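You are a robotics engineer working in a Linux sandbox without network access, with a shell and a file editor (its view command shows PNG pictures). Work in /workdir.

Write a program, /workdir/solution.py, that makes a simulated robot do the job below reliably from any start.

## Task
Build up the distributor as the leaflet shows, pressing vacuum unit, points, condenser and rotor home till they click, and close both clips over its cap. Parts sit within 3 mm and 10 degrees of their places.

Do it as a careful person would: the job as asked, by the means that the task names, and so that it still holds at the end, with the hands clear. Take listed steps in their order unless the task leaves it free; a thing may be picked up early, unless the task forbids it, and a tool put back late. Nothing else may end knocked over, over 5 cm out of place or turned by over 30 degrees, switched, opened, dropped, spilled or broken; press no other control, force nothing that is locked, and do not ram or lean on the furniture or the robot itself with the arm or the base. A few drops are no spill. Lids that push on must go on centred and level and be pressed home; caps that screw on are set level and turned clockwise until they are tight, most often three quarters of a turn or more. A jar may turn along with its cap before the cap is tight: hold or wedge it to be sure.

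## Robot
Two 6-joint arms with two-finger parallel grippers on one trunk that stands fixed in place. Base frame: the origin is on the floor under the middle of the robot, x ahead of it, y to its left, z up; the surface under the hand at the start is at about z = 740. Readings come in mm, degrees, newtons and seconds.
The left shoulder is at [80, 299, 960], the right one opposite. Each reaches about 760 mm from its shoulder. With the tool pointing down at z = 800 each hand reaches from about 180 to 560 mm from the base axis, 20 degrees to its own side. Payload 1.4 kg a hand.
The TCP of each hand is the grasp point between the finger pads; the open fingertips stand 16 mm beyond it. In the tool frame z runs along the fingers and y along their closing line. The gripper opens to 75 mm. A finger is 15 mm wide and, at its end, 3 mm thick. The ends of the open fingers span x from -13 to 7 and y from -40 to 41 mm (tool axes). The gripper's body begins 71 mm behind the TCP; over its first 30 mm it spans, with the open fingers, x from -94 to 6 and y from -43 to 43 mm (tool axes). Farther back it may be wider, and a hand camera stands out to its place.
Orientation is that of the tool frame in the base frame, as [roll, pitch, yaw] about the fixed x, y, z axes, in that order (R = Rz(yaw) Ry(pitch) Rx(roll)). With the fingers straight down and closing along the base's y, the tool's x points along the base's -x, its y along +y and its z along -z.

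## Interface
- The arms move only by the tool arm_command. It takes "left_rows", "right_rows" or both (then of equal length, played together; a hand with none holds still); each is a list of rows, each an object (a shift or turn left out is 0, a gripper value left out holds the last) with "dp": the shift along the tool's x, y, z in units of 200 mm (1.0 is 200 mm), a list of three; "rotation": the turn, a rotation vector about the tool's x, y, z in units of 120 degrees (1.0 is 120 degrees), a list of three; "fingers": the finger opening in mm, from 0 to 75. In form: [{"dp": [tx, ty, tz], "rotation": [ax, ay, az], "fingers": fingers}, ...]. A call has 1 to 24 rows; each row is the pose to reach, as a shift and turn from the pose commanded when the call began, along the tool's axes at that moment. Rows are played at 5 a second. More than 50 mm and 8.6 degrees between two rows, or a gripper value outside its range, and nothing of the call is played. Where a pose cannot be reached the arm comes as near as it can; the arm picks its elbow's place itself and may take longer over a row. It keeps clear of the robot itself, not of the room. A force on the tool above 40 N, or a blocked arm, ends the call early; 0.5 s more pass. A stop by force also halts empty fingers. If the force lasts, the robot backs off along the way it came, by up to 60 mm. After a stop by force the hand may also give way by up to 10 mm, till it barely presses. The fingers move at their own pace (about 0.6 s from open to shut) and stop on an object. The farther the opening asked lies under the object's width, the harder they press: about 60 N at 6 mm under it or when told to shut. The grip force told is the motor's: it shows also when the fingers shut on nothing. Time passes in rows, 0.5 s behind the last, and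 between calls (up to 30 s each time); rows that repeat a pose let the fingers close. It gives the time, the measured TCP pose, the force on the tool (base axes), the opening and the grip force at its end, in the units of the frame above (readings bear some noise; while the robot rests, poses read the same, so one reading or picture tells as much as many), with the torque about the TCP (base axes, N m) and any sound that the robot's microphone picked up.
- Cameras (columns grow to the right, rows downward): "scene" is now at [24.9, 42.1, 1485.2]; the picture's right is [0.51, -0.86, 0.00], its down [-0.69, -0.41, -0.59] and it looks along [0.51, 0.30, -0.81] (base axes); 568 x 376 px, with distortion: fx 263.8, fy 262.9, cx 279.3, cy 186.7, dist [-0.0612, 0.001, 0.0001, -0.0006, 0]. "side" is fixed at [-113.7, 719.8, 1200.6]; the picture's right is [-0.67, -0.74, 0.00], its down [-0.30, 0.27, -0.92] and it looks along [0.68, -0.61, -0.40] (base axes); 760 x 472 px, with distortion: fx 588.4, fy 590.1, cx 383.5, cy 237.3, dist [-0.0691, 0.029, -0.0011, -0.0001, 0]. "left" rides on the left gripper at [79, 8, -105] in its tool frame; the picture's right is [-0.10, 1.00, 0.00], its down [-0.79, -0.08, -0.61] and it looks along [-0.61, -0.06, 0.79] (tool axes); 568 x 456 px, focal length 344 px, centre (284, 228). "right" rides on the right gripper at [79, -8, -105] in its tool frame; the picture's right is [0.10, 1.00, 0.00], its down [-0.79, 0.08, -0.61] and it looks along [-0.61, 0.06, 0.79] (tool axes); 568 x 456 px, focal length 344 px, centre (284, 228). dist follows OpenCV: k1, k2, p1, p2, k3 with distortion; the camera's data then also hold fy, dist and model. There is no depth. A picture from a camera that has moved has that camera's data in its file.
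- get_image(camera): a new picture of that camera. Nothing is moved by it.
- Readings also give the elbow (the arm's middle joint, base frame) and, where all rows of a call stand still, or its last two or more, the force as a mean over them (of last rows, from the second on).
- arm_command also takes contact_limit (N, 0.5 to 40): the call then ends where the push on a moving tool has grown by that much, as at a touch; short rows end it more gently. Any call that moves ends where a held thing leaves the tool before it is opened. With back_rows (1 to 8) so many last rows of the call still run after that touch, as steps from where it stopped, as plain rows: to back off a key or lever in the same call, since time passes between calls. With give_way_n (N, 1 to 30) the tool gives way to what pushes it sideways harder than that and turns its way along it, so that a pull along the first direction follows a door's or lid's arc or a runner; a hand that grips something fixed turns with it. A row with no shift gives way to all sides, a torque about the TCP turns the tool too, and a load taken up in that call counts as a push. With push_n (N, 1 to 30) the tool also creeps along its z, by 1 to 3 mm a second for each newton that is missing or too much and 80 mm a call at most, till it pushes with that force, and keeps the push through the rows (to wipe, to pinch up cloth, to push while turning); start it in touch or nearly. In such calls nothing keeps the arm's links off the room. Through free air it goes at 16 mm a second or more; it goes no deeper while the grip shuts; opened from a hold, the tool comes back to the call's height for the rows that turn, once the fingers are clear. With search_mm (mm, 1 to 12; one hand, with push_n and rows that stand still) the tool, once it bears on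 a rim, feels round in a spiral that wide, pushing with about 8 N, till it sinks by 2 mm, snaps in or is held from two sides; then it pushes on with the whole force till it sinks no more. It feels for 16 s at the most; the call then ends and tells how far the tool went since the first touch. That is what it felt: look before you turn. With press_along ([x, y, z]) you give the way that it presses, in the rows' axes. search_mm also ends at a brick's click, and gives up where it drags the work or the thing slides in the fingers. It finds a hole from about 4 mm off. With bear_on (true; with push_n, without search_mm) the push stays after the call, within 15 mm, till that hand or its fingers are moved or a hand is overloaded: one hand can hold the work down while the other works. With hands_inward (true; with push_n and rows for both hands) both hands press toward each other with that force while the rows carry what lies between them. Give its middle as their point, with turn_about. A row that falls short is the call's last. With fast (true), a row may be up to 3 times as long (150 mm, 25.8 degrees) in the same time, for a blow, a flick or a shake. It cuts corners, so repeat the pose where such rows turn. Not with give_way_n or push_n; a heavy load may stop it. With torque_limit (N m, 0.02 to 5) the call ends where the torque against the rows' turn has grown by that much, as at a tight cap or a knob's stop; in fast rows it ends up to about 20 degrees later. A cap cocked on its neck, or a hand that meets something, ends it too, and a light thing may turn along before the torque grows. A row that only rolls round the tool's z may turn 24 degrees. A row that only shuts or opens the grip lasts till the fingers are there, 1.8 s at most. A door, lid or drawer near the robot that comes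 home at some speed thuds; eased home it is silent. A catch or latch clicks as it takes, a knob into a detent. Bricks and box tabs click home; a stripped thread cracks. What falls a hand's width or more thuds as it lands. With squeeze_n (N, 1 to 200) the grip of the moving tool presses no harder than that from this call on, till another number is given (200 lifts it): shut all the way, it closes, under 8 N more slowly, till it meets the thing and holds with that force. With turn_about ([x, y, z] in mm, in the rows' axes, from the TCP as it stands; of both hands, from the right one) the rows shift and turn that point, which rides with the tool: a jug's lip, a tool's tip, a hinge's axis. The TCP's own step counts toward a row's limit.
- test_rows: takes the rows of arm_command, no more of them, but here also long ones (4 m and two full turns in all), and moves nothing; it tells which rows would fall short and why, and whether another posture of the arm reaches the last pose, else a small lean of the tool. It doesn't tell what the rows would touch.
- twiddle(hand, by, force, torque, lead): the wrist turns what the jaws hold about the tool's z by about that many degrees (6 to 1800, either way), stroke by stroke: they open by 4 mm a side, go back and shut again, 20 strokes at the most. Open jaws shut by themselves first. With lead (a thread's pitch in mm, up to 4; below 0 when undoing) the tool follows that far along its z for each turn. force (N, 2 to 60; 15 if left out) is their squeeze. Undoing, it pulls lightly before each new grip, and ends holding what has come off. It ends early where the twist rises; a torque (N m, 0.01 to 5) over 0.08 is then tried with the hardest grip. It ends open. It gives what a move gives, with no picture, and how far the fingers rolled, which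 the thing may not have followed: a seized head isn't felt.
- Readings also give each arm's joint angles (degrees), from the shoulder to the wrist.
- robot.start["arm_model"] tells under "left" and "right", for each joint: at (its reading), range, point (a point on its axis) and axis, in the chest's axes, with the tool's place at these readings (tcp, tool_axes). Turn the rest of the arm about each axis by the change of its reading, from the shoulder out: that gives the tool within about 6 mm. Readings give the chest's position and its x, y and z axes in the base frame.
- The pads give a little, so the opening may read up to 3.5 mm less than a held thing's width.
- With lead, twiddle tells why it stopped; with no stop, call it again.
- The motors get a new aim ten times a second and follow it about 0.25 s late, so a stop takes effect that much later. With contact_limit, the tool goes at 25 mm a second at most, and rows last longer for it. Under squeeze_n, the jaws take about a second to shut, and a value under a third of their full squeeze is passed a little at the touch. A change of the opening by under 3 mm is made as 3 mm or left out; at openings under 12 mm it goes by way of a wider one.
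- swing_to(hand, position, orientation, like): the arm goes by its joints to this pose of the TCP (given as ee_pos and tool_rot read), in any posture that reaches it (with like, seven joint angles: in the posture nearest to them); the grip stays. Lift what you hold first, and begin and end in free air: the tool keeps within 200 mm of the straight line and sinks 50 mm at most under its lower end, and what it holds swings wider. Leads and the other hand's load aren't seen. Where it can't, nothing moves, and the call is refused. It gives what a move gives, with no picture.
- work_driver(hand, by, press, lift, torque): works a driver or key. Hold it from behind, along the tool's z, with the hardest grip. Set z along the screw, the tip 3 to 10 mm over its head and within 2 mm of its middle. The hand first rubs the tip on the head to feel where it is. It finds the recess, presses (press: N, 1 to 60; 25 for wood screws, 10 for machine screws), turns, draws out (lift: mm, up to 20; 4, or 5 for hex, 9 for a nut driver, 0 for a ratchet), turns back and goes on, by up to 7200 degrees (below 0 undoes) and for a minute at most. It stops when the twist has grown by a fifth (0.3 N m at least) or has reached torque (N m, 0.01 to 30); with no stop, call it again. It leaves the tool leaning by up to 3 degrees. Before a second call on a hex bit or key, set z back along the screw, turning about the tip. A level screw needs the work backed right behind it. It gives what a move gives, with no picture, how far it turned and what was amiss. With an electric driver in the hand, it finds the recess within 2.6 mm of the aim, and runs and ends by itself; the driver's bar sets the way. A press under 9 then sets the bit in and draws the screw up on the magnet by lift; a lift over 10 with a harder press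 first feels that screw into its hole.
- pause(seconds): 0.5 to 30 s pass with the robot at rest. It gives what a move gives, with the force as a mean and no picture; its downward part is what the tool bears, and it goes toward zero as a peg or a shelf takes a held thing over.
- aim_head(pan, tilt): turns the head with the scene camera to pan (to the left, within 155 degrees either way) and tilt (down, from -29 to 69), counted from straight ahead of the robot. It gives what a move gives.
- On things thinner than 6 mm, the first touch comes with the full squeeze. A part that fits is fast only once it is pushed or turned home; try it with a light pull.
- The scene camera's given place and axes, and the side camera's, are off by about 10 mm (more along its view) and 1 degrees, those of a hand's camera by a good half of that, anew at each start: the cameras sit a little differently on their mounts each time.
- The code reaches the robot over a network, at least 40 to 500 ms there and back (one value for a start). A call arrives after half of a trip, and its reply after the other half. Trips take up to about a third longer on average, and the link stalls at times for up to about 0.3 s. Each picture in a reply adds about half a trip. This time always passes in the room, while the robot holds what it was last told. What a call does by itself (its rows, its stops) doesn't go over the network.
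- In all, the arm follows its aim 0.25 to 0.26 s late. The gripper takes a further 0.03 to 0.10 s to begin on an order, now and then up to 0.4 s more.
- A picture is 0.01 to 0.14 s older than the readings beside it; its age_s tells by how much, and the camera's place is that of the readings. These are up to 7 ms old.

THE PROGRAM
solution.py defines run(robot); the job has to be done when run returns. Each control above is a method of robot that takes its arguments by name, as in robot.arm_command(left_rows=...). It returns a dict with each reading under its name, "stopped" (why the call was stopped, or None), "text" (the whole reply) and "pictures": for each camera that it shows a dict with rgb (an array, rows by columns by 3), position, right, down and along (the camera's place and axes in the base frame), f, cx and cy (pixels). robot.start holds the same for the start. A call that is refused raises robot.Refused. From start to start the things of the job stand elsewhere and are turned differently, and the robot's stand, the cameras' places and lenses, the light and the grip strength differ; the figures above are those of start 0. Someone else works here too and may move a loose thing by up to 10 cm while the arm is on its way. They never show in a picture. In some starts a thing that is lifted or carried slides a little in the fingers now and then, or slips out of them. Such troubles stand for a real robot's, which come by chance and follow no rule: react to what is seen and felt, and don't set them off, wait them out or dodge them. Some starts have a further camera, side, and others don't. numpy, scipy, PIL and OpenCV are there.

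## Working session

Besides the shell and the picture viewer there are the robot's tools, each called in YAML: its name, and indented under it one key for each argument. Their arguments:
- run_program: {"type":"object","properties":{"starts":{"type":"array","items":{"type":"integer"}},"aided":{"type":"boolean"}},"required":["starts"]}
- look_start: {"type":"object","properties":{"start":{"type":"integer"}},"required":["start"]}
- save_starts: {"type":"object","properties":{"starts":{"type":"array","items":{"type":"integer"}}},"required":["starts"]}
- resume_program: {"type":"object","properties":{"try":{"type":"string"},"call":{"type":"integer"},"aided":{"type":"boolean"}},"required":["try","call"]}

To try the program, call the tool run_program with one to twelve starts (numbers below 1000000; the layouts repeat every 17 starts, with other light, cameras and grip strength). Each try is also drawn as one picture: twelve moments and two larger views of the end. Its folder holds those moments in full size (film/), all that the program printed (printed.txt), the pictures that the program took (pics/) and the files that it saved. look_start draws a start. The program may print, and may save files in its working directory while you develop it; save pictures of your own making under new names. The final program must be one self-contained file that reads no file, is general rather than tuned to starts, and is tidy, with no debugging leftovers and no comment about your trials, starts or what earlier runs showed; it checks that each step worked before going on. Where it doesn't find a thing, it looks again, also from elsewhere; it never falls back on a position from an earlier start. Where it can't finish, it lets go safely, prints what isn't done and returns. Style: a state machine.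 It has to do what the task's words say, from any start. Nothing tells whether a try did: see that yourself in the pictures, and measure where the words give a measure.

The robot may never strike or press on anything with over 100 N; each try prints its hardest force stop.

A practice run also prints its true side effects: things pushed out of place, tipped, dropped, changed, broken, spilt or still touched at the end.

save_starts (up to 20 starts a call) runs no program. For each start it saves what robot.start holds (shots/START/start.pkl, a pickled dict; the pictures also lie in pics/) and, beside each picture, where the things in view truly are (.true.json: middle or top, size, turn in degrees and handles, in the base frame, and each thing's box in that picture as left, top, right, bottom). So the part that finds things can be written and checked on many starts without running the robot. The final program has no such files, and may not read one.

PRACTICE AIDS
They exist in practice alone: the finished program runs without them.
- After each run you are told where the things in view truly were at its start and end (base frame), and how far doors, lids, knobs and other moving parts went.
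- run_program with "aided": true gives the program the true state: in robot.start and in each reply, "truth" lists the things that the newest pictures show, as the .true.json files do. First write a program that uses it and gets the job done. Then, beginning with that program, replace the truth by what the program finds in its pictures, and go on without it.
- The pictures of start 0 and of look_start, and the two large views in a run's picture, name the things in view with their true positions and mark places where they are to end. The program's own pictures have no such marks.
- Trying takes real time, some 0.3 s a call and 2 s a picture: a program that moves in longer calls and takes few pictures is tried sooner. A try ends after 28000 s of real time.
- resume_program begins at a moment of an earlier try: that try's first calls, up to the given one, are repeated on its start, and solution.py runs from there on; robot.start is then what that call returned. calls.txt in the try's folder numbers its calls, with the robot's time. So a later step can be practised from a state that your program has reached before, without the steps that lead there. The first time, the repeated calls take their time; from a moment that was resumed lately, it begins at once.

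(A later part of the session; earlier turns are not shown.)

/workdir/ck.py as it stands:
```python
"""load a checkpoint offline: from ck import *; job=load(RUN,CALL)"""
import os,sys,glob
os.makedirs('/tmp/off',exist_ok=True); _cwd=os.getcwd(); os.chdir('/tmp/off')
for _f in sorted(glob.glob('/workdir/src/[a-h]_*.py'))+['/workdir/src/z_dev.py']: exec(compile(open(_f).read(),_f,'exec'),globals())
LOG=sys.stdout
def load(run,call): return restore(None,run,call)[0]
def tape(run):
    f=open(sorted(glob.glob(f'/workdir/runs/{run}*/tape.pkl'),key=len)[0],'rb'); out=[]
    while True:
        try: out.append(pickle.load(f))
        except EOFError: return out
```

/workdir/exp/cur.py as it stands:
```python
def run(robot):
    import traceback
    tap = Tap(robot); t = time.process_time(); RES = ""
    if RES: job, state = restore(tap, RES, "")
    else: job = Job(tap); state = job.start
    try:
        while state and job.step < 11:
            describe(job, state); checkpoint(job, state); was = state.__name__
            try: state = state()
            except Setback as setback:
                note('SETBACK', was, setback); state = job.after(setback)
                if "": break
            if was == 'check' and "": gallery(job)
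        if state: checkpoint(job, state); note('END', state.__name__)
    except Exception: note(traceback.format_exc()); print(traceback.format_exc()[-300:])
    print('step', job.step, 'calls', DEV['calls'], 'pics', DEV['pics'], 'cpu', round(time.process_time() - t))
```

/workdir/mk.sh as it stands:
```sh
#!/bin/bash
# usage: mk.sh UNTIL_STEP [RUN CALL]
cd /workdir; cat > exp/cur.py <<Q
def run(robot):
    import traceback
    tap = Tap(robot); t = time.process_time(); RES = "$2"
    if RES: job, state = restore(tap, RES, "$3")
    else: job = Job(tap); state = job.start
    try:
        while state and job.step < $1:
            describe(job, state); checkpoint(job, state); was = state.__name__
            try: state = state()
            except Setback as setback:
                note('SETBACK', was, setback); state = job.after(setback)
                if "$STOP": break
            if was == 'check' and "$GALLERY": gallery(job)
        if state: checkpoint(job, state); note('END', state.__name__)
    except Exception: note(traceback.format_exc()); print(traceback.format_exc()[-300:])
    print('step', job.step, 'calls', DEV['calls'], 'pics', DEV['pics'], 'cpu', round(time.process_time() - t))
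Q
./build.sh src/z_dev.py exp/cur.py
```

```bash
cd /workdir; export OMP_NUM_THREADS=1; (python3 sim.py 0 1 2 3 4 5 6 7 8 > /tmp/s1.txt & python3 sim.py 9 10 11 12 13 14 15 16 > /tmp/s2.txt; wait); cat /tmp/s1.txt /tmp/s2.txt; ./mk.sh 11; cat st.sh lg.sh
```

```text
0 37s shaf:L-6/-5> vacu:L20/24(2) plat:L10/10(0) poin:L27/-39> poin:L-0/0(0) cond:L0/0(0) shaf:L18/-50(6) shaf:L10/10(1) weig:L20/20(3) weig:L24/24*r3> weig:L20/20(3) roto:L0/0(3) cap:L-10/-10(3)
1 39s poin:L36/-30> vacu:L15/18(2) plat:L40/40> plat:L0/0(0) poin:L0/0(0) cond:L9/9(1) shaf:L45/-20(5) shaf:L10/10(1) weig:L20/20(3) weig:R-21/-21*> weig:L-0/0(1) roto:L20/20(1) cap:R-0/-0> cap:L-10/-10(1)
2 11s weig:L0/0> vacu:R25/24(2) plat:L30/30(2) poin:L45/-21> poin:R9/9(0) cond:L27/27(3) shaf:R-25/40(7) shaf:R10/10(0) weig:R10/10(1) weig:R20/20(2) roto:R0/0(0) cap:R0/-0(0)
3 133s vacu:R23/24(2) plat:R-10/-10(1) poin:R45/45*> poin:R27/-39> poin:R-0/-0(0) cond:R45/45*> cond:R0/-0(0) cap:R-0/-0> shaf:R45/-20(4) shaf:R-0/0(0) weig:R10/10> weig:R0/-0(1) weig:R41/41*r5> weig:R0/-0(1) roto:R-10/-10(2) cap:R0/-0(0)
4 8s vacu:L25/24(2) plat:L-0/0(1) poin:L27/-39> poin:L9/9(1) cond:L-0/-0> cond:R9/9(1) shaf:R-44/20(5) shaf:L-10/-10(1) weig:R20/20(2) weig:R20/20(2) roto:R-10/-10(1) cap:R30/30(6)
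5 10s roto:L28/-28*> vacu:L25/24(2) plat:L10/10(1) poin:L18/18> poin:L27/-39> poin:L0/0(0) cond:L0/0(0) shaf:L45/-20(5) shaf:L10/10(1) weig:L20/20(3) weig:R-0/-0> weig:L10/10(1) roto:L-10/-10(0) cap:R30/30> cap:L-10/-10(2)
6 8s vacu:L31/30(3) plat:L-0/-0(0) poin:L45/-21r2> poin:L0/-0(0) cond:L0/-0(0) shaf:R-11/-11> shaf:L45/-20(5) shaf:L10/10(1) weig:L10/10(2) weig:L10/10(2) roto:L20/20(2) cap:L-10/-10(2)
7 12s vacu:L24/24(2) plat:L0/0(1) poin:L9/9> poin:L27/-39> poin:L0/0(0) cond:L20/20> cond:L0/0(0) shaf:L25/-40r6(7) shaf:L10/10(1) weig:L10/10(1) weig:R10/10> weig:L20/20(2) roto:L31/31*> roto:L0/0(0) cap:R40/40> cap:L-10/-10(1)
8 9s vacu:L-0/-0> vacu:L24/24(2) plat:L-0/0(0) poin:L27/-39> poin:L0/0(0) cond:L0/0(0) shaf:L17/-50(7) shaf:L-0/-0(0) weig:L-10/-10(2) weig:R18/18> weig:L0/-0(1) roto:R20/20(1) cap:R-10/-10(1)
9 12s vacu:L21/24(2) plat:L-28/28*r2> plat:L-0/-0(0) poin:L45/45> poin:L0/0> poin:L27/-39> poin:L0/-0(0) cond:L9/9(1) shaf:L-10/-10(1) shaf:L10/10(1) weig:L20/20(4) weig:L10/10(1) roto:R40/40(5) cap:L20/20(2)
10 14s weig:L0/0> vacu:L24/24(2) plat:L0/-0(1) poin:L27/-39> poin:L9/9(1) cond:L18/18(2) shaf:R-6/-5> shaf:L25/-40(6) shaf:L-10/-10(2) weig:L20/20(3) weig:L20/20r4(6) roto:L20/20(1) cap:R20/20> cap:L-10/-10(1)
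11 10s vacu:L24/24(2) plat:L-0/0(0) poin:L27/-39> poin:L0/-0(0) cond:L0/0(0) shaf:L25/-5> shaf:L-45/20(5) shaf:L10/10(1) weig:L10/10(1) weig:L20/20(2) roto:L-0/-0(0) cap:R-10/-10> cap:L-0/0(1)
12 9s shaf:L16/15> vacu:L15/18(2) plat:L10/10(1) poin:L36/36> poin:L27/-39> poin:R-0/0(0) cond:L18/18(2) shaf:R35/-30(5) shaf:R0/-0(0) weig:R0/-0(5) weig:R10/10(1) roto:R40/40(5) cap:R-0/-0(0)
13 11s cap:L-0/-0> vacu:L25/24(2) plat:L10/10(0) poin:R27/27r5> poin:L27/-39> poin:L0/0(0) cond:L9/9(1) shaf:R17/-50(6) shaf:L10/10(0) weig:L20/20(5) weig:R10/10> weig:L-0/0(1) roto:R30/30(2) cap:L0/0(0)
14 13s roto:R9/9> vacu:R25/24(2) plat:R40/40> plat:R-0/-0(0) poin:R-18/48> poin:R-0/-0(0) cond:R-0/-0(0) shaf:R-21/-20> shaf:R-45/20(4) shaf:R-0/0(0) weig:R10/10(1) weig:R-9/-9> weig:R-0/-0(1) roto:R0/-0(0) cap:R-0/0(0)
15 12s shaf:L27/25> vacu:L22/24(2) plat:L10/10(0) poin:L-0/-0> poin:L9/9> poin:L27/-39> poin:L0/-0(0) cond:L9/9(1) shaf:L45/-20(5) shaf:L10/10(1) weig:L0/0(1) weig:R-0/-0> weig:L20/20(2) roto:R10/10> roto:L0/0(0) cap:R-0/-0> cap:L0/0(0)
16 12s vacu:L25/24(2) plat:L30/30> plat:L-0/0(0) poin:L27/-39> poin:L-0/-0(0) cond:L0/-0(0) shaf:L16/15> shaf:L5/5> shaf:L45/-20(5) shaf:L10/10(1) weig:L10/10(1) weig:L10/10(3) roto:L-0/-0(0) cap:R-10/-10> cap:L0/0(0)
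#!/bin/bash
# st.sh RUN... : one line per pick
for r in "$@"; do for d in /workdir/runs/${r}*; do echo "== $(basename $d)"; grep -h "STATE\|SETBACK\|TEXT\|Trace" $d/log.txt | awk '{c=$1; sub(/\[/,"",c); $1=$2=$3=""; $0=$0; if ($1=="STATE" && $2=="approach") { n=($3=="vacuum")?1:0; printf "\n%s %s %s %s:", c, $3,substr($(4+n),1,1),$(6+n)} else if ($1=="TEXT") { if ($2!="None") printf "STOP "; if ($0 ~ /snap|click/) printf "* "; if ($0 ~ /pop/) printf "POP "; if ($0 ~ /thud/) printf "THUD ";} else if ($1=="SETBACK") {$1=$2=""; printf "<%s:%s> ", c, $0} else if ($2 !~ /^(grip|convey|choose|release|check|line_up|recover)$/) printf "%s ", $2}'; echo; done; done
#!/bin/bash
# lg.sh RUN [pattern to drop]
F=/workdir/runs/$1/log.txt; [ -f $F ] || F=$(ls /workdir/runs/$1*/log.txt | head -1)
grep -v "${2:-saw . housing}" $F | sed -e 's/  */ /g' -e 's/\[ /[/g' -e 's/ noise.*//' -e 's/ t[0-9]* p/ p/' | cut -c1-190
```

run_program:
  starts: [48,17,18,19,21,23,27,37]
  aided: true

```text
start 48: the program ran to its end; ended at 1333 s after 572 calls; force stops 0; side effects: none; picture: runs/042_start48/film.png
truly, at the start (base frame, mm): breaker plate middle [658.0, -102.0, 749.0], turned 12.0 degrees; distributor shaft middle [287.0, -315.0, 762.0], turned 87.0 degrees; advance weight middle [238.0, -456.0, 744.0], turned 16.0 degrees; advance weight middle [336.0, -708.0, 744.0], turned 58.0 degrees; distributor cap middle [356.0, -520.0, 790.0], turned 125.0 degrees; vacuum unit middle [438.0, -144.0, 763.0], turned -126.0 degrees; breaker points middle [416.0, -64.0, 747.0], turned 172.0 degrees; condenser middle [542.0, -173.0, 748.0], turned -67.0 degrees; rotor middle [565.0, -247.0, 749.0], turned -54.0 degrees; right spring clip middle [429.0, -367.0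, 812.0], turned to 75.0 degrees (shut 0.0, open 75.0); left spring clip middle [544.0, -252.0, 812.0], turned to 75.0 degrees (shut 0.0, open 75.0)
truly, at the end (base frame, mm): breaker plate middle [484.0, -307.0, 823.0], turned -136.0 degrees; distributor shaft middle [486.0, -310.0, 821.0], turned -136.0 degrees; advance weight middle [484.0, -327.0, 850.0], turned -134.0 degrees; advance weight middle [489.0, -293.0, 850.0], turned 42.0 degrees; distributor cap middle [486.0, -310.0, 868.0], turned 45.0 degrees; vacuum unit middle [443.0, -266.0, 794.0], turned -135.0 degrees; breaker points middle [505.0, -291.0, 826.0], turned -136.0 degrees; condenser middle [468.0, -328.0, 826.0], turned -136.0 degrees; rotor middle [480.0, -316.0, 867.0], turned -134.0 degrees; right spring clip middle [447.0, -350.0, 832.0], turned to 0.0 degrees (shut 0.0, open 75.0); left spring clip middle [526.0, -270.0, 832.0], turned to 0.0 degrees (shut 0.0, open 75.0); brass thrust washer middle [-26.0, -660.0, 744.0], turned -135.0 degrees
truly, parts that move: right spring clip turns from 0 (shut) to 75 (open) degrees: 75 at the start, 0 to 75 on the way, 0 at the end; left spring clip turns from 0 (shut) to 75 (open) degrees: 75 at the start, -0 to 75 on the way, 0 at the end; green gift box inner wall turns from 90 (shut) to 0 (open) degrees: -0 at the start, -0 to -0 on the way, -0 at the end; green gift box wall top turns from 90 (shut) to 0 (open) degrees: -0 at the start, -0 to -0 on the way, -0 at the end
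Setback: the rotor is not between the fingers
Setback: the rotor is not between the fingers
Setback: the rotor is not between the fingers
Setback: the right arm was stopped: stopped in row 5 (right hand): the held thing left the tool; the commanded pose is now the measured one
Setback: the fingers did not close on the shaft as they should
Setback: the shaft is not between the fingers
Setback: the fingers did not close on the shaft as they should
The distributor is built up and both clips are closed.
step 10 calls 572 pics 126 cpu 103

start 17: the program ran to its end; ended at 1080 s after 491 calls; force stops 0; side effects: none; picture: runs/042_start17/film.png
truly, at the start (base frame, mm): breaker plate middle [429.0, 418.0, 749.0], turned 0.0 degrees; distributor shaft middle [379.0, 137.0, 762.0], turned 63.0 degrees; advance weight middle [577.0, 300.0, 744.0], turned -10.0 degrees; advance weight middle [571.0, 90.0, 744.0], turned -10.0 degrees; distributor cap middle [418.0, -71.0, 790.0], turned -145.0 degrees; vacuum unit middle [373.0, 313.0, 763.0], turned -110.0 degrees; breaker points middle [519.0, 464.0, 747.0], turned 4.0 degrees; condenser middle [306.0, 320.0, 748.0], turned 35.0 degrees; rotor middle [441.0, 41.0, 749.0], turned 94.0 degrees; left spring clip middle [513.0, 256.0, 812.0], turned to 75.0 degrees (shut 0.0, open 75.0); right spring clip middle [513.0, 94.0, 812.0], turned to 75.0 degrees (shut 0.0, open 75.0)
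truly, at the end (base frame, mm): breaker plate middle [509.0, 175.0, 823.0], turned -88.0 degrees; distributor shaft middle [513.0, 175.0, 821.0], turned -88.0 degrees; advance weight middle [501.0, 190.0, 851.0], turned 87.0 degrees; distributor cap middle [512.0, 175.0, 868.0], turned 90.0 degrees; vacuum unit middle [451.0, 175.0, 794.0], turned -90.0 degrees; breaker points middle [512.0, 201.0, 826.0], turned -87.0 degrees; condenser middle [514.0, 149.0, 826.0], turned 91.0 degrees; brass thrust washer middle [398.0, -435.0, 744.0], turned -90.0 degrees; zinc anode middle [398.0, -510.0, 747.0], turned -90.0 degrees; left spring clip middle [513.0, 231.0, 832.0], turned to -0.0 degrees (shut 0.0, open 75.0); new propeller middle [523.0, -500.0, 757.0], turned -90.0 degrees
truly, parts that move: left spring clip turns from 0 (shut) to 75 (open) degrees: 75 at the start, -0 to 75 on the way, -0 at the end; right spring clip turns from 0 (shut) to 75 (open) degrees: 75 at the start, -0 to 75 on the way, 0 at the end; green gift box inner wall turns from 90 (shut) to 0 (open) degrees: -0 at the start, -0 to -0 on the way, -0 at the end
Setback: the fingers did not close on the weight as they should
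Setback: the left arm was stopped: stopped in row 7 (left hand): the held thing left the tool; the commanded pose is now the measured one
The distributor is built up and both clips are closed.
step 10 calls 491 pics 103 cpu 91

start 18: the program ran to its end; ended at 1408 s after 585 calls; force stops 0; side effects: none; picture: runs/042_start18/film.png
truly, at the start (base frame, mm): breaker plate middle [619.0, 206.0, 749.0], turned -92.0 degrees; distributor shaft middle [433.0, 30.0, 762.0], turned -88.0 degrees; advance weight middle [599.0, 395.0, 744.0], turned -115.0 degrees; advance weight middle [544.0, 66.0, 744.0], turned 132.0 degrees; distributor cap middle [444.0, -189.0, 790.0], turned -174.0 degrees; vacuum unit middle [321.0, 315.0, 763.0], turned -98.0 degrees; breaker points middle [427.0, 166.0, 747.0], turned -8.0 degrees; condenser middle [465.0, 346.0, 748.0], turned -9.0 degrees; rotor middle [371.0, 137.0, 749.0], turned -162.0 degrees; brass thrust washer middle [398.0, -435.0, 744.0], turned -90.0 degrees; left spring clip middle [513.0, 256.0, 812.0], turned to 75.0 degrees (shut 0.0, open 75.0); zinc anode middle [398.0, -510.0, 747.0], turned -90.0 degrees; right spring clip middle [513.0, 94.0, 812.0], turned to 75.0 degrees (shut 0.0, open 75.0); new propeller middle [523.0, -500.0, 757.0], turned -90.0 degrees
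truly, at the end (base frame, mm): breaker plate middle [509.0, 175.0, 823.0], turned -89.0 degrees; distributor shaft middle [513.0, 175.0, 821.0], turned 88.0 degrees; advance weight middle [502.0, 189.0, 850.0], turned 88.0 degrees; advance weight middle [524.0, 161.0, 850.0], turned -92.0 degrees; distributor cap middle [513.0, 175.0, 868.0], turned -90.0 degrees; vacuum unit middle [451.0, 175.0, 794.0], turned -90.0 degrees; breaker points middle [512.0, 201.0, 826.0], turned -89.0 degrees; condenser middle [513.0, 149.0, 826.0], turned -89.0 degrees; rotor middle [513.0, 166.0, 867.0], turned -90.0 degrees; brass thrust washer middle [398.0, -435.0, 744.0], turned -90.0 degrees; zinc anode middle [398.0, -510.0, 747.0], turned -90.0 degrees; left spring clip middle [513.0, 231.0, 832.0], turned to 0.0 degrees (shut 0.0, open 75.0); new propeller middle [523.0, -500.0, 757.0], turned -90.0 degrees; jerky middle [408.0, 730.0, 750.0], turned 0.0 degrees
truly, parts that move: left spring clip turns from 0 (shut) to 75 (open) degrees: 75 at the start, -0 to 75 on the way, 0 at the end; right spring clip turns from 0 (shut) to 75 (open) degrees: 75 at the start, -0 to 75 on the way, 0 at the end
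Setback: the left arm was stopped: stopped in row 7 (left hand): the held thing left the tool; the commanded pose is now the measured one
Setback: the left arm was stopped: stopped in row 6 (left hand): the held thing left the tool; the commanded pose is now the measured one
Setback: the fingers did not close on the weight as they should
Setback: the right arm was stopped: stopped in row 6 (right hand): the held thing left the tool; the commanded pose is now the measured one
The distributor is built up and both clips are closed.
step 10 calls 585 pics 118 cpu 99

start 19: the program ran to its end; ended at 1816 s after 854 calls; force stops 0; side effects: none; picture: runs/042_start19/film.png
truly, at the start (base frame, mm): breaker plate middle [395.0, 172.0, 749.0], turned 64.0 degrees; distributor shaft middle [362.0, -277.0, 762.0], turned -99.0 degrees; advance weight middle [378.0, -79.0, 744.0], turned 79.0 degrees; advance weight middle [478.0, -227.0, 744.0], turned -37.0 degrees; distributor cap middle [402.0, -398.0, 790.0], turned -102.0 degrees; vacuum unit middle [335.0, 39.0, 763.0], turned -110.0 degrees; breaker points middle [565.0, -25.0, 747.0], turned -86.0 degrees; condenser middle [540.0, 64.0, 748.0], turned 83.0 degrees; rotor middle [317.0, -117.0, 749.0], turned -102.0 degrees; right spring clip middle [463.0, -156.0, 812.0], turned to 75.0 degrees (shut 0.0, open 75.0); left spring clip middle [463.0, 6.0, 812.0], turned to 75.0 degrees (shut 0.0, open 75.0)
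truly, at the end (base frame, mm): breaker plate middle [459.0, -75.0, 823.0], turned -90.0 degrees; distributor shaft middle [463.0, -75.0, 821.0], turned -87.0 degrees; advance weight middle [318.0, 18.0, 744.0], turned 159.0 degrees; advance weight middle [451.0, -61.0, 850.0], turned 92.0 degrees; distributor cap middle [402.0, -398.0, 790.0], turned -102.0 degrees; vacuum unit middle [401.0, -75.0, 794.0], turned -90.0 degrees; breaker points middle [463.0, -49.0, 826.0], turned -90.0 degrees; condenser middle [463.0, -101.0, 826.0], turned 90.0 degrees; rotor middle [305.0, -109.0, 749.0], turned -140.0 degrees; jerky middle [358.0, 480.0, 750.0], turned 0.0 degrees; green gift box left front ear middle [310.0, 654.0, 741.0], turned to -0.0 degrees (shut 90.0, open 0.0); green gift box inner wall middle [423.0, 594.0, 741.0], turned to -0.0 degrees (shut 90.0, open 0.0); brass thrust washer middle [348.0, -685.0, 744.0], turned -90.0 degrees; green gift box wall top middle [423.0, 623.0, 741.0], turned to -0.0 degrees (shut 90.0, open 0.0); smoked cheese middle [513.0, 480.0, 751.0], turned 0.0 degrees; green gift box front wall middle [423.0, 653.0, 741.0], turned to -0.0 degrees (shut 90.0, open 0.0)
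truly, parts that move: right spring clip turns from 0 (shut) to 75 (open) degrees: 75 at the start, 75 to 75 on the way, 75 at the end; left spring clip turns from 0 (shut) to 75 (open) degrees: 75 at the start, 75 to 75 on the way, 75 at the end; green gift box inner wall turns from 90 (shut) to 0 (open) degrees: -0 at the start, -0 to -0 on the way, -0 at the end; green gift box wall top turns from 90 (shut) to 0 (open) degrees: -0 at the start, -0 to -0 on the way, -0 at the end; green gift box front wall turns from 90 (shut) to 0 (open) degrees: -0 at the start, -0 to -0 on the way, -0 at the end; green gift box left side turns from 90 (shut) to 0 (open) degrees: -0 at the start, -0 to -0 on the way, -0 at the end; green gift box left front ear turns from 90 (shut) to 0 (open) degrees: -0 at the start, -0 to -0 on the way, -0 at the end
Setback: the fingers did not close on the weight as they should
Setback: the right arm was stopped: stopped in row 14 (right hand): the held thing left the tool; the commanded pose is now the measured one
Not done: weight, rotor, cap, clip, clip
step 7 calls 854 pics 187 cpu 105

start 21: the program ran to its end; ended at 1053 s after 501 calls; force stops 0; side effects: none; picture: runs/042_start21/film.png
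truly, at the start (base frame, mm): breaker plate middle [256.0, 61.0, 749.0], turned 56.0 degrees; distributor shaft middle [355.0, -79.0, 762.0], turned 32.0 degrees; advance weight middle [384.0, -300.0, 744.0], turned 70.0 degrees; advance weight middle [406.0, -226.0, 744.0], turned -147.0 degrees; distributor cap middle [649.0, -316.0, 790.0], turned 119.0 degrees; vacuum unit middle [395.0, 190.0, 763.0], turned -72.0 degrees; breaker points middle [419.0, 285.0, 747.0], turned 0.0 degrees; condenser middle [521.0, 125.0, 748.0], turned 48.0 degrees; rotor middle [343.0, 54.0, 749.0], turned -88.0 degrees; left spring clip middle [463.0, 107.0, 812.0], turned to 75.0 degrees (shut 0.0, open 75.0); right spring clip middle [463.0, -56.0, 812.0], turned to 75.0 degrees (shut 0.0, open 75.0); distributor leaflet middle [682.0, 48.0, 873.0], turned -85.0 degrees
truly, at the end (base frame, mm): breaker plate middle [459.0, 25.0, 823.0], turned -90.0 degrees; distributor shaft middle [463.0, 25.0, 821.0], turned 93.0 degrees; advance weight middle [451.0, 38.0, 850.0], turned 90.0 degrees; distributor cap middle [462.0, 26.0, 868.0], turned 90.0 degrees; vacuum unit middle [401.0, 25.0, 794.0], turned -90.0 degrees; breaker points middle [463.0, 51.0, 826.0], turned -90.0 degrees; condenser middle [463.0, -1.0, 826.0], turned -90.0 degrees; rotor middle [463.0, 16.0, 867.0], turned -90.0 degrees; jerky middle [358.0, 580.0, 750.0], turned 0.0 degrees; brass thrust washer middle [348.0, -585.0, 744.0], turned -90.0 degrees; zinc anode middle [348.0, -660.0, 747.0], turned -90.0 degrees; smoked cheese middle [513.0, 580.0, 751.0], turned 0.0 degrees; green gift box left front ear middle [310.0, 754.0, 741.0], turned to -0.0 degrees (shut 90.0, open 0.0); green gift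 box inner wall middle [423.0, 694.0, 741.0], turned to -0.0 degrees (shut 90.0, open 0.0); new propeller middle [473.0, -650.0, 757.0], turned -90.0 degrees
truly, parts that move: left spring clip turns from 0 (shut) to 75 (open) degrees: 75 at the start, -0 to 75 on the way, -0 at the end; right spring clip turns from 0 (shut) to 75 (open) degrees: 75 at the start, -0 to 75 on the way, 0 at the end; green gift box inner wall turns from 90 (shut) to 0 (open) degrees: -0 at the start, -0 to -0 on the way, -0 at the end; green gift box left front ear turns from 90 (shut) to 0 (open) degrees: -0 at the start, -0 to -0 on the way, -0 at the end; green gift box wall top turns from 90 (shut) to 0 (open) degrees: -0 at the start, -0 to -0 on the way, -0 at the end
Setback: the left arm was stopped: stopped in row 7 (left hand): the held thing left the tool; the commanded pose is now the measured one
The distributor is built up and both clips are closed.
step 10 calls 501 pics 112 cpu 65

start 23: the program ran to its end; ended at 1022 s after 457 calls; force stops 0; side effects: none; picture: runs/042_start23/film.png
truly, at the start (base frame, mm): breaker plate middle [350.0, 252.0, 749.0], turned 50.0 degrees; distributor shaft middle [393.0, 88.0, 762.0], turned -140.0 degrees; advance weight middle [401.0, -22.0, 744.0], turned 149.0 degrees; advance weight middle [384.0, 57.0, 744.0], turned -107.0 degrees; distributor cap middle [525.0, 42.0, 790.0], turned -122.0 degrees; vacuum unit middle [495.0, 347.0, 763.0], turned -116.0 degrees; breaker points middle [436.0, 281.0, 747.0], turned 13.0 degrees; condenser middle [408.0, 345.0, 748.0], turned -136.0 degrees; rotor middle [597.0, 280.0, 749.0], turned -49.0 degrees; left spring clip middle [513.0, 307.0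, 812.0], turned to 75.0 degrees (shut 0.0, open 75.0); right spring clip middle [513.0, 144.0, 812.0], turned to 75.0 degrees (shut 0.0, open 75.0)
truly, at the end (base frame, mm): breaker plate middle [509.0, 225.0, 823.0], turned -90.0 degrees; distributor shaft middle [513.0, 225.0, 821.0], turned -89.0 degrees; advance weight middle [525.0, 212.0, 850.0], turned -89.0 degrees; advance weight middle [502.0, 238.0, 850.0], turned 91.0 degrees; distributor cap middle [513.0, 225.0, 868.0], turned -90.0 degrees; vacuum unit middle [451.0, 225.0, 794.0], turned -90.0 degrees; breaker points middle [513.0, 251.0, 826.0], turned -91.0 degrees; condenser middle [513.0, 199.0, 826.0], turned 90.0 degrees; rotor middle [513.0, 216.0, 867.0], turned -90.0 degrees; zinc anode middle [398.0, -460.0, 747.0], turned -90.0 degrees; brass thrust washer middle [398.0, -385.0, 744.0], turned -90.0 degrees; left spring clip middle [513.0, 282.0, 832.0], turned to 0.0 degrees (shut 0.0, open 75.0); new propeller middle [523.0, -450.0, 757.0], turned -90.0 degrees; right spring clip middle [513.0, 169.0, 832.0], turned to 0.0 degrees (shut 0.0, open 75.0)
truly, parts that move: left spring clip turns from 0 (shut) to 75 (open) degrees: 75 at the start, -0 to 75 on the way, 0 at the end; right spring clip turns from 0 (shut) to 75 (open) degrees: 75 at the start, -0 to 75 on the way, 0 at the end; green gift box inner wall turns from 90 (shut) to 0 (open) degrees: -0 at the start, -0 to -0 on the way, -0 at the end
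Setback: the left arm cannot reach a pose
Setback: the left arm was stopped: stopped in row 4 (left hand): the arm was blocked; the commanded pose is now the measured one
The distributor is built up and both clips are closed.
step 10 calls 457 pics 107 cpu 59

start 27: the program ran to its end; ended at 1430 s after 639 calls; force stops 1, the hardest at 40 N; side effects: none; picture: runs/042_start27/film.png
truly, at the start (base frame, mm): breaker plate middle [559.0, 441.0, 749.0], turned 165.0 degrees; distributor shaft middle [457.0, -134.0, 762.0], turned 163.0 degrees; advance weight middle [518.0, 189.0, 744.0], turned 113.0 degrees; advance weight middle [414.0, 84.0, 744.0], turned 101.0 degrees; distributor cap middle [602.0, -258.0, 790.0], turned 15.0 degrees; vacuum unit middle [341.0, 195.0, 763.0], turned -92.0 degrees; breaker points middle [574.0, 324.0, 747.0], turned -82.0 degrees; condenser middle [526.0, 255.0, 748.0], turned 32.0 degrees; rotor middle [341.0, 129.0, 749.0], turned 150.0 degrees; left spring clip middle [513.0, 156.0, 812.0], turned to 75.0 degrees (shut 0.0, open 75.0); right spring clip middle [513.0, -6.0, 812.0], turned to 75.0 degrees (shut 0.0, open 75.0); jerky middle [408.0, 630.0, 750.0], turned 0.0 degrees
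truly, at the end (base frame, mm): breaker plate middle [509.0, 75.0, 823.0], turned -89.0 degrees; distributor shaft middle [513.0, 75.0, 821.0], turned -91.0 degrees; advance weight middle [524.0, 62.0, 850.0], turned -92.0 degrees; advance weight middle [502.0, 89.0, 851.0], turned 89.0 degrees; distributor cap middle [513.0, 75.0, 868.0], turned -90.0 degrees; vacuum unit middle [451.0, 75.0, 794.0], turned -90.0 degrees; breaker points middle [512.0, 101.0, 826.0], turned -90.0 degrees; condenser middle [513.0, 49.0, 826.0], turned -90.0 degrees; rotor middle [513.0, 66.0, 867.0], turned -91.0 degrees; brass thrust washer middle [398.0, -535.0, 744.0], turned -90.0 degrees; zinc anode middle [398.0, -610.0, 747.0], turned -90.0 degrees; jerky middle [408.0, 630.0, 750.0], turned 0.0 degrees; new propeller middle [523.0, -600.0, 757.0], turned -90.0 degrees; left spring clip middle [513.0, 131.0, 832.0], turned to -0.0 degrees (shut 0.0, open 75.0)
truly, parts that move: left spring clip turns from 0 (shut) to 75 (open) degrees: 75 at the start, -0 to 75 on the way, -0 at the end; right spring clip turns from 0 (shut) to 75 (open) degrees: 75 at the start, 0 to 75 on the way, 0 at the end; green gift box inner wall turns from 90 (shut) to 0 (open) degrees: -0 at the start, -0 to -0 on the way, -0 at the end; green gift box wall top turns from 90 (shut) to 0 (open) degrees: -0 at the start, -0 to -0 on the way, -0 at the end; green gift box right front ear turns from 90 (shut) to 0 (open) degrees: -0 at the start, -0 to -0 on the way, -0 at the end; green gift box front wall turns from 90 (shut) to 0 (open) degrees: -0 at the start, -0 to -0 on the way, -0 at the end
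Setback: the left arm cannot reach a pose
Setback: the cap is not seen in the fingers
The distributor is built up and both clips are closed.
step 10 calls 639 pics 122 cpu 73

start 37: the program ran to its end; ended at 1232 s after 523 calls; force stops 0; side effects: none; picture: runs/042_start37/film.png
truly, at the start (base frame, mm): breaker plate middle [328.0, -244.0, 749.0], turned 73.0 degrees; distributor shaft middle [380.0, -463.0, 762.0], turned -88.0 degrees; advance weight middle [552.0, -394.0, 744.0], turned -153.0 degrees; advance weight middle [417.0, -291.0, 744.0], turned 76.0 degrees; distributor cap middle [221.0, -477.0, 790.0], turned -105.0 degrees; vacuum unit middle [496.0, -79.0, 763.0], turned -117.0 degrees; breaker points middle [724.0, -183.0, 747.0], turned -75.0 degrees; condenser middle [694.0, -261.0, 748.0], turned -20.0 degrees; rotor middle [275.0, -608.0, 749.0], turned -27.0 degrees; right spring clip middle [429.0, -367.0, 812.0], turned to 75.0 degrees (shut 0.0, open 75.0); left spring clip middle [544.0, -252.0, 812.0], turned to 75.0 degrees (shut 0.0, open 75.0); distributor leaflet middle [641.0, -518.0, 873.0], turned -135.0 degrees
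truly, at the end (base frame, mm): breaker plate middle [484.0, -307.0, 823.0], turned -134.0 degrees; distributor shaft middle [486.0, -310.0, 821.0], turned 46.0 degrees; advance weight middle [488.0, -293.0, 851.0], turned 47.0 degrees; advance weight middle [485.0, -327.0, 850.0], turned -134.0 degrees; distributor cap middle [487.0, -310.0, 868.0], turned 45.0 degrees; vacuum unit middle [443.0, -266.0, 794.0], turned -135.0 degrees; breaker points middle [505.0, -291.0, 826.0], turned -134.0 degrees; condenser middle [468.0, -328.0, 826.0], turned -134.0 degrees; rotor middle [480.0, -316.0, 867.0], turned -135.0 degrees; right spring clip middle [447.0, -350.0, 832.0], turned to 0.0 degrees (shut 0.0, open 75.0); left spring clip middle [526.0, -270.0, 832.0], turned to -0.0 degrees (shut 0.0, open 75.0); brass thrust washer middle [-26.0, -660.0, 744.0], turned -135.0 degrees
truly, parts that move: right spring clip turns from 0 (shut) to 75 (open) degrees: 75 at the start, -0 to 75 on the way, 0 at the end; left spring clip turns from 0 (shut) to 75 (open) degrees: 75 at the start, -0 to 75 on the way, -0 at the end; green gift box inner wall turns from 90 (shut) to 0 (open) degrees: -0 at the start, -0 to -0 on the way, -0 at the end
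The distributor is built up and both clips are closed.
step 10 calls 523 pics 111 cpu 177
```

```bash
cd /workdir; ./st.sh 042_start48 042_start19 042_start27 042_start23
```

```text
== 042_start48
start 
28 rotor r 9/9:<34:  the rotor is not between the fingers> 
36 rotor r 9/9:<40:  the rotor is not between the fingers> 
42 rotor r 9/9:<46:  the rotor is not between the fingers> 
48 rotor r 9/9:set_down 
65 vacuum r 22/24:insert press * 
99 plate r 40/40:set_down 
118 plate r 0/0:insert bed_in 
148 points r -18/48:
151 points r -18/48:set_down STOP <166:  the right arm was stopped: stopped in row 5 (right hand): the held thing left the tool; the commanded pose is now the measured one> seek 
171 points r 27/-39:set_down 
191 points r 0/0:insert press * 
223 condenser r 0/0:insert press * 
255 shaft r -21/-20:<270:  the fingers did not close on the shaft as they should> 
272 shaft r -20/-20:
274 shaft r -21/-21:<278:  the shaft is not between the fingers> 
280 shaft r -21/-21:
282 shaft r -23/-23:<296:  the fingers did not close on the shaft as they should> 
298 shaft r -24/-23:
300 shaft r -20/-20:
302 shaft r -21/-21:set_down 
319 shaft r -45/20:insert bed_in 
355 shaft r 0/0:insert bed_in 
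387 weight r 10/10:insert bed_in 
425 weight r -9/-9:set_down 
445 weight r 0/-1:insert bed_in 
472 rotor r 0/-1:insert press * orient 
505 cap r 0/0:insert bed_in close_clip * close_clip * finish 
== 042_start19
start 
74 weight l 0/0:<87:  the fingers did not close on the weight as they should> 
89 weight r -18/-18:set_down 
112 vacuum r 24/24:insert press STOP * 
149 plate l 30/30:insert bed_in 
188 points l 45/-21:set_down 
208 points r 9/9:insert press * seek 
244 condenser l 27/27:insert press * 
274 shaft r -26/40:insert bed_in 
308 shaft r -1/0:insert bed_in 
335 weight r 10/10:STOP <348:  the right arm was stopped: stopped in row 14 (right hand): the held thing left the tool; the commanded pose is now the measured one> 
350 weight r 20/20:set_down 
367 weight r 20/20:insert bed_in seek 
400 rotor r 0/0:
403 weight r -9/-9:set_down 
423 weight l 0/0:set_down 
446 weight l 0/0:set_down 
465 weight r 0/0:set_down 
487 weight r 0/0:set_down 
506 weight r 0/0:set_down 
526 weight l 0/0:set_down 
548 weight l 0/0:set_down 
568 weight l 0/0:set_down 
587 weight r 0/0:set_down 
609 weight r 0/0:set_down 
628 weight r 0/0:set_down 
648 weight l 0/0:set_down 
670 weight l 0/0:set_down 
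690 weight l 0/0:set_down 
709 weight r 0/0:set_down 
731 weight r 0/0:set_down 
750 weight r 0/0:set_down 
770 weight l 0/0:set_down 
792 weight l 0/0:set_down 
812 weight l 0/0:set_down 
831 weight r 0/0:set_down give_up 
== 042_start27
start 
26 weight l -10/-10:set_down 
44 vacuum l 20/24:
48 vacuum l 24/24:insert press * 
79 plate l 0/0:
83 plate l 0/0:insert bed_in 
112 points l 27/-39:set_down 
132 points l 9/9:insert press * 
166 condenser l 18/18:insert press * 
201 shaft r -6/-5:set_down 
220 shaft l 45/-20:insert bed_in 
254 shaft l -10/-10:<266:  the left arm cannot reach a pose> 
273 weight l 0/0:
276 weight l 0/0:insert bed_in 
304 weight l -10/-10:set_down 
324 weight l 20/20:insert bed_in 
371 rotor l 0/0:insert press * orient 
410 cap r 40/40:insert <558:  the cap is not seen in the fingers> set_down orient 
569 cap l -10/-10:insert bed_in close_clip STOP * close_clip * finish 
== 042_start23
start 
68 vacuum l 31/30:insert press STOP * 
104 plate l 0/0:insert bed_in 
140 points l 45/-21:set_down 
161 points l 0/0:insert press * 
192 condenser l 0/0:insert press * 
227 shaft l -11/-11:set_down 
245 shaft l -45/20:insert bed_in 
275 shaft l 0/0:<284:  the left arm cannot reach a pose> STOP <287:  the left arm was stopped: stopped in row 4 (left hand): the arm was blocked; the commanded pose is now the measured one> 
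293 weight l 10/10:insert bed_in 
321 weight l 10/10:insert bed_in 
351 rotor l 20/20:insert press * orient 
386 cap l -10/-10:insert bed_in close_clip * close_clip * finish 
```

```bash
cd /workdir; ./lg.sh 042_start19 'saw . housing\|glide' | awk '{c=substr($1,2)+0; if ((c>=70 && c<=112) || (c>=333 && c<=450)) print}' | cut -c1-170
```

```text
[72 p28] saw r cap 0.50 0.77 1.00 at [401.55 -394.96 789.75] miss [-0.76 -0.5 -0.41 -0.07 0.16 0.02]
[74 p29] saw r plate 0.62 0.79 0.68 at [386.33 177.87 749.2 ] miss [0.41 -0.25 0.36 -0.06 -0.05 0.04]
[74 p29] STATE choose 
[74 p29] STATE approach weight left tilt 0/0 w15.3 cost 3.7 final False firm True shoved False from [372.98 -74.78 744.3 ] to [423.27 290.71 741.01]
[79 p30] saw l weight 0.65 0.68 1.00 at [372.9 -74.42 744.32] miss [-0. 0. 0.27 0.02 0.04 -0. ]
[79 p30] STATE grip 
[81 p31] saw l weight 0.66 0.60 1.00 at [372.92 -74.43 744.36] miss [0.07 -0.15 0.46 0.03 0.06 0.16]
[87 p31] SETBACK grip the fingers did not close on the weight as they should
[87 p31] STATE recover 
[89 p31] STATE choose 
[89 p31] STATE approach weight right tilt -18/-18 w46 cost 5.6 final False firm False shoved False from [372.92 -74.43 744.36] to [348.22 -216.62 740.42]
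[95 p32] saw r weight 0.70 0.66 1.00 at [371.53 -72.44 744.35] miss [-0. 0. 0.54 0.01 0.04 -0. ]
[95 p32] STATE grip 
[97 p33] saw r weight 0.68 0.62 1.00 at [371.52 -72.35 744.46] miss [0.55 0.36 1.22 0.03 -0.05 -0.12]
[106 p34] held weight 0.69 0.75 1.00 vs prior [0.35 0.06 -0.79 0.24 0.05 0.18] open 44.9
[106 p34] STATE convey 
[106 p34] STATE set_down weight right tilt -18/-18 w46 cost 0.9 final False firm False shoved False from [371.52 -72.35 744.46] to [348.59 -216.42 740.42]
[108 p35] held weight 0.67 0.64 1.00 vs prior [0.42 0.05 -0.83 0.22 -0.07 0.14] open 44.9
[112 p35] STATE choose 
[112 p35] STATE approach vacuum unit right tilt 24/24 w45.6 cost 1.8 final True firm True shoved False from [326.78 42.92 763.48] to [427.62 -70.29 794.16]
[334 p80] STATE check 
[335 p81] saw r plate 0.61 0.40 0.23 at [454.49 -70.37 823.11] miss [-0.16 0.37 -0.12 0.04 0.02 0.02]
[335 p81] saw r shaft 0.53 0.84 1.00 at [458.6 -70.46 820.63] miss [-0.17 -0.49 0.12 0.23 0.19 0.21]
[335 p81] STATE choose 
[335 p81] STATE approach weight right tilt 10/10 w15.3 cost 1.3 final True firm True shoved False from [339.84 -201.34 744.3 ] to [458.72 -69.98 845.59]
[339 p82] saw r weight 0.66 0.53 1.00 at [340.61 -201.32 744.32] miss [0. 0. 0.19 0.02 -0.02 0. ]
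[339 p82] STATE grip 
[341 p83] saw r weight 0.64 0.34 1.00 at [340.51 -201.54 744.33] miss [-0.43 0.13 0.03 0.02 0.02 -0.05]
[347 p84] held weight 0.63 0.43 0.91 vs prior [-0.15 1.37 -0.24 0.08 0.21 -2.78] open 16.6
[347 p84] STATE convey 
[347 p84] STATE line_up weight right tilt 10/10 w15.3 cost 1.2 final True firm True shoved False from [340.51 -201.54 744.33] to [458.72 -69.98 845.59]
[348 p84] TEXT stopped in row 14 (right hand): the held thing left the tool; the commanded pose is now the measured one None [] []
[348 p84] SETBACK line_up the right arm was stopped: stopped in row 14 (right hand): the held thing left the tool; the commanded pose is now the measured one
[348 p84] STATE recover 
[350 p84] STATE choose 
[350 p84] STATE approach weight right tilt 20/20 w15.3 cost 2.8 final False firm True shoved False from [474.13 -222.57 744.29] to [448.12 -251.21 739.65]
[353 p85] NOT SEEN plate 0.47 -0.19 0.23
[353 p85] NOT SEEN shaft 0.19 0.39 0.19
[353 p85] saw r weight 0.70 0.61 1.00 at [474.96 -222.92 744.31] miss [-0. 0. 0.04 0.02 0.02 -0. ]
[353 p85] STATE grip 
[355 p86] saw r weight 0.69 0.56 1.00 at [474.85 -223.03 744.28] miss [-0.13 -0.62 -0.31 -0.05 0. -0.08]
[361 p87] held weight 0.68 0.87 0.96 vs prior [-0.66 -0.81 0.43 0.65 -0.35 1.18] open 16.3
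[361 p87] STATE convey 
[361 p87] STATE set_down weight right tilt 20/20 w15.3 cost 2.0 final False firm True shoved False from [474.85 -223.03 744.28] to [448.07 -250.5 739.65]
[363 p88] held weight 0.68 0.84 0.96 vs prior [-0.63 -0.83 0.43 0.81 -0.38 1.33] open 16.3
[367 p88] STATE choose 
[367 p88] STATE approach weight right tilt 20/20 w15.3 cost 3.3 final True firm True shoved False from [465.49 -249.7 744.3 ] to [458.72 -69.98 845.59]
[370 p89] saw r weight 0.70 0.69 1.00 at [465.1 -249.46 744.31] miss [0. -0. 0.09 -0. -0.04 -0. ]
[370 p89] STATE grip 
[372 p90] saw r weight 0.68 0.58 0.91 at [464.68 -249.44 744.3 ] miss [-0.58 -0.47 -0.17 -0.03 0. -0.06]
[378 p91] held weight 0.62 0.80 0.70 vs prior [-0.73 0.56 0.39 -0.98 -0.01 -2.62] open 15.8
[378 p91] STATE convey 
[378 p91] STATE line_up weight right tilt 20/20 w15.3 cost 1.8 final True firm True shoved False from [464.68 -249.44 744.3 ] to [458.72 -69.98 845.59]
[381 p92] held weight 0.60 0.61 0.70 vs prior [-0.95 1.04 0.5 -0.25 0.48 -2.05] open 15.8
[381 p92] saw r plate 0.57 0.07 0.32 at [454.45 -70.35 823.1 ] miss [-0.47 0.22 -0.35 0.05 0.08 -0.04]
[381 p92] saw r shaft 0.56 0.85 0.98 at [459.21 -69.9 820.64] miss [0.64 0.03 0.08 0.01 0.23 0.62]
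[381 p92] SIGHT miss [-0.17 -1.03 34.07] rot [-0.6 0.8 -1.4] F [-3.5 -1.8 -0.3] truth [([289.0, -160.0, 744.0], 9.0, 180), ([452.0, -62.0, 883.0], 91.0, 1)]
[383 p93] held weight 0.65 0.56 0.70 vs prior [0. 0. -0. 0. 0. 0.] open 15.8
[383 p93] saw r plate 0.53 -0.06 0.33 at [454.43 -70.35 823.09] miss [-0.21 0.16 -0.25 0.05 0.09 -0.05]
[383 p93] saw r shaft 0.54 0.77 0.92 at [459.22 -69.89 820.64] miss [0.01 0.05 0.01 0.01 0.09 -0.08]
[383 p93] SIGHT miss [0.99 2.71 16.97] rot [-0.9 -3. -1.1] F [0.1 -0.5 0.8] truth [([289.0, -160.0, 744.0], 9.0, 180), ([452.0, -62.0, 869.0], 92.0, 0)]
[383 p93] STATE insert 
[387 p93] wiggle [1. 0.7 10. ] -> [0.2 0.9 6.2] F [2.2 0.6 -0.7]
[388 p94] held weight 0.57 0.34 0.68 vs prior [0.18 -0.04 -0.33 0.01 0.86 0.21] open 15.6
[388 p94] saw r plate 0.54 -0.03 0.33 at [454.42 -70.35 823.07] miss [-0.12 -0.09 -0.14 0.01 0.05 -0.1 ]
[388 p94] saw r shaft 0.53 0.72 0.83 at [459.19 -70.17 820.72] miss [0.01 -0.8 0.34 0.35 -0.21 0.11]
[388 p94] SIGHT miss [0.03 0.86 5.51] rot [0.2 0.9 -0.2] F [2.2 0.6 -0.7] truth [([289.0, -160.0, 744.0], 9.0, 180), ([452.0, -64.0, 857.0], 92.0, 3)]
[389 p94] STATE bed_in 
[389 p94] STATE release 
[390 p94] push 0 miss [-0.3 1.2 -2.6] F [2.1 0.9 -0.1] clicks 3
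[393 p94] STATE check 
[394 p95] saw r plate 0.50 -0.03 0.28 at [454.42 -70.35 823.07] miss [0.34 -0.24 -0.07 -0.01 -0.02 -0.09]
[394 p95] saw r shaft 0.52 0.82 0.83 at [459.1 -69.97 820.74] miss [-0.53 0.93 0.4 0.09 0.06 0.25]
[394 p95] saw r weight 0.61 0.71 0.98 at [447.07 -56.39 850.27] miss [0.66 1.04 0.45 0.03 -0.17 0.53]
[394 p95] STATE choose 
[394 p95] STATE seek 
[396 p96] saw r cap 0.54 0.76 0.38 at [401.77 -395.26 789.72] miss [-0.03 0.1 -0.03 0.1 0.03 0.01]
[396 p96] saw r plate 0.44 0.24 0.32 at [454.46 -70.38 823.05] miss [-0.04 -0.03 -0.07 -0.01 0.01 -0.01]
[398 p97] saw r plate 0.47 0.00 0.35 at [454.46 -70.38 823.06] miss [0.21 0.06 0.14 0.01 -0.02 -0.01]
[400 p98] saw r cap 0.48 0.85 1.00 at [401.82 -395.28 789.72] miss [0.42 0.05 0.06 -0.05 0.03 0.04]
[400 p98] NOT SEEN plate 0.43 -0.12 0.42
[400 p98] saw r weight 0.69 0.70 1.00 at [285.73 -156.44 744.31] miss [-0. 0. -0.08 0.01 0. -0. ]
[400 p98] STATE choose 
[400 p98] STATE approach rotor right tilt 0/0 w24 cost 0.1 final False firm True shoved False from [312.7 -115.42 748.95] to [285.18 -68.27 740.94]
[403 p99] saw r rotor 0.56 0.61 1.00 at [299.69 -106.38 749.04] miss [-0.01 -0.01 0.77 -0.09 0.05 0. ]
[403 p99] STATE choose 
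[403 p99] STATE approach weight right tilt -9/-9 w46 cost 35.1 final False firm False shoved False from [285.76 -156.46 744.31] to [296.99 14.27 749.57]
[407 p100] saw r weight 0.70 0.58 1.00 at [284.58 -156.34 744.34] miss [0. 0. -0.36 0.02 -0.03 0. ]
[407 p100] STATE grip 
[409 p101] saw r weight 0.69 0.44 1.00 at [284.42 -156.39 744.41] miss [-0.32 0.01 -0.66 0. -0.01 -0.04]
[417 p102] held weight 0.67 0.52 0.99 vs prior [-0. 0.41 -0.59 0.17 0.18 -0.18] open 44.9
[417 p102] STATE convey 
[417 p102] STATE set_down weight right tilt -9/-9 w46 cost 30.3 final False firm False shoved False from [284.42 -156.39 744.41] to [297. 14.27 749.56]
[419 p103] held weight 0.64 0.25 0.99 vs prior [0.29 0.42 -0.77 0.28 -0.25 0.05] open 44.9
[423 p103] STATE choose 
[423 p103] STATE approach weight left tilt 0/0 w46 cost 33.7 final False firm False shoved False from [311.9 23.31 744.3 ] to [303.52 8.03 749.56]
[429 p104] saw l weight 0.69 0.77 1.00 at [311.32 18.7 744.34] miss [0.01 0. -0.47 0.06 -0.08 -0. ]
[429 p104] STATE grip 
[431 p105] saw l weight 0.67 0.67 1.00 at [311.44 18.89 744.38] miss [0.43 0.06 -0.55 0.1 -0.08 -0.13]
[440 p106] held weight 0.65 0.50 1.00 vs prior [0.94 -0.22 -0.05 0.13 -0.68 -0.32] open 44.9
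[440 p106] STATE convey 
[440 p106] STATE set_down weight left tilt -1/-1 w46 cost 30.2 final False firm False shoved False from [311.44 18.89 744.38] to [303.49 8.04 749.56]
[442 p107] held weight 0.65 0.57 1.00 vs prior [0.99 -0.29 -0.16 0.03 -0.65 -0.38] open 44.9
[446 p107] STATE choose 
[446 p107] STATE approach weight left tilt 0/0 w46 cost 33.7 final False firm False shoved False from [311.9 23.31 744.3 ] to [312.26 5.88 749.56]
[448 p108] saw l weight 0.67 0.72 1.00 at [308.41 22.16 744.34] miss [0. 0. -0.47 0.06 -0.06 -0. ]
[448 p108] STATE grip 
[450 p109] saw l weight 0.66 0.63 1.00 at [307.96 21.71 744.38] miss [-0.53 -0.87 -0.65 0.13 -0.12 0.05]
```

```bash
cd /workdir; cat t45.py; cat > t48.py <<'E'
from ck import *
import re
for d in sorted(glob.glob('/workdir/runs/04[012]_start*')):
    L=open(d+'/log.txt').read().split('\n'); T=None; last=''
    for l in L:
        if 'STATE approach' in l: last=' '.join(l.split()[5:11])
        if 'SETBACK' in l and ('did not close' in l or 'left the tool' in l):
            T=T or tape(os.path.basename(d)); c=int(l[1:].split()[0]); r=T[c][2]; arm='left' if 'left_rows' in T[c][1] else 'right'
            txt=''
            if 'left the tool' in l:
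                kind=last.split()[0][:5]
                for k in range(c,min(c+25,len(T))):
                    tr=T[k][2].get('truth',{}); tr=tr.get('things',[]) if isinstance(tr,dict) else tr
                    s=[(t['centre'],t.get('tilt')) for t in tr if kind in t['name']]
                    if s and T[k][0]=='get_image': txt=str(s)
                    if 'get_image'==T[k][0] and s and k>c+6: break
            print(os.path.basename(d),c,last,'CLOSE' if 'close' in l else 'SLIP',r[arm+'_opening'],np.round(r[arm+'_ee_pos']),txt)
E
python3 t48.py
```

```text
from ck import *
def tr(r,name):
    t=r.get('truth',[]); t=t.get('things',[]) if isinstance(t,dict) else t
    return [(x['centre'],x.get('yaw'),x.get('tilt')) for x in t if name in x['name']]
run,arm,name,a,b=sys.argv[1:6]; T=tape(run)
for i in range(int(a),min(int(b)+1,len(T))):
    n,k,r=T[i]; print(i,n[:3],len(k.get(arm+'_rows',[])),r.get('t'),r.get(arm+'_ee_pos'),r.get(arm+'_opening'),r.get('heard'),tr(r,name))
041_start24 113 points left tilt 9/9 w28 cost SLIP 0.0 [442. 526. 791.] [([440.0, 521.0, 747.0], 90)]
041_start24 153 points left tilt 27/-39 w28 cost SLIP 0.0 [473. 404. 872.] [([438.0, 497.0, 748.0], 0)]
041_start24 231 condenser left tilt 0/0 w24 cost SLIP 0.0 [342. 176. 898.] [([284.0, 105.0, 748.0], 90)]
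041_start26 99 plate left tilt 0/0 w23.2 cost SLIP 0.0 [344. 270. 800.] [([403.0, 290.0, 749.0], 0)]
042_start17 302 weight left tilt 24/24 w15.3 cost CLOSE 0.0 [567. 100. 763.] 
042_start17 407 cap left tilt 20/20 w17.2 cost SLIP 0.0 [407. -51. 946.] [([420.0, -51.0, 790.0], 0)]
042_start18 95 plate left tilt 40/40 w23.2 cost SLIP 0.0 [617. 215. 908.] [([617.0, 205.0, 749.0], 0)]
042_start18 113 plate left tilt 40/40 w23.2 cost SLIP 0.0 [618. 216. 910.] [([620.0, 206.0, 749.0], 0)]
042_start18 318 weight right tilt -21/-21 w15.3 cost CLOSE 0.0 [543.  58. 767.] 
042_start18 484 cap right tilt 0/0 w17.2 cost SLIP 0.0 [ 441. -192.  867.] [([437.0, -190.0, 790.0], 0)]
042_start19 87 weight left tilt 0/0 w15.3 cost CLOSE 17.3 [364. -92. 759.] 
042_start19 348 weight right tilt 10/10 w15.3 cost SLIP 0.0 [444. -69. 906.] [([289.0, -160.0, 744.0], 180), ([478.0, -227.0, 744.0], 0)]
042_start21 154 points left tilt 9/9 w28 cost SLIP 0.0 [432. 254. 902.] [([383.0, 341.0, 747.0], 90)]
042_start48 166 points right tilt -18/48 w28 cost SLIP 0.0 [ 389. -144.  790.] [([388.0, -134.0, 747.0], 90)]
042_start48 270 shaft right tilt -21/-20 w11.8 cost CLOSE 0.0 [ 286. -312.  765.] 
042_start48 296 shaft right tilt -23/-23 w11.8 cost CLOSE 0.0 [ 246. -308.  766.] 
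```

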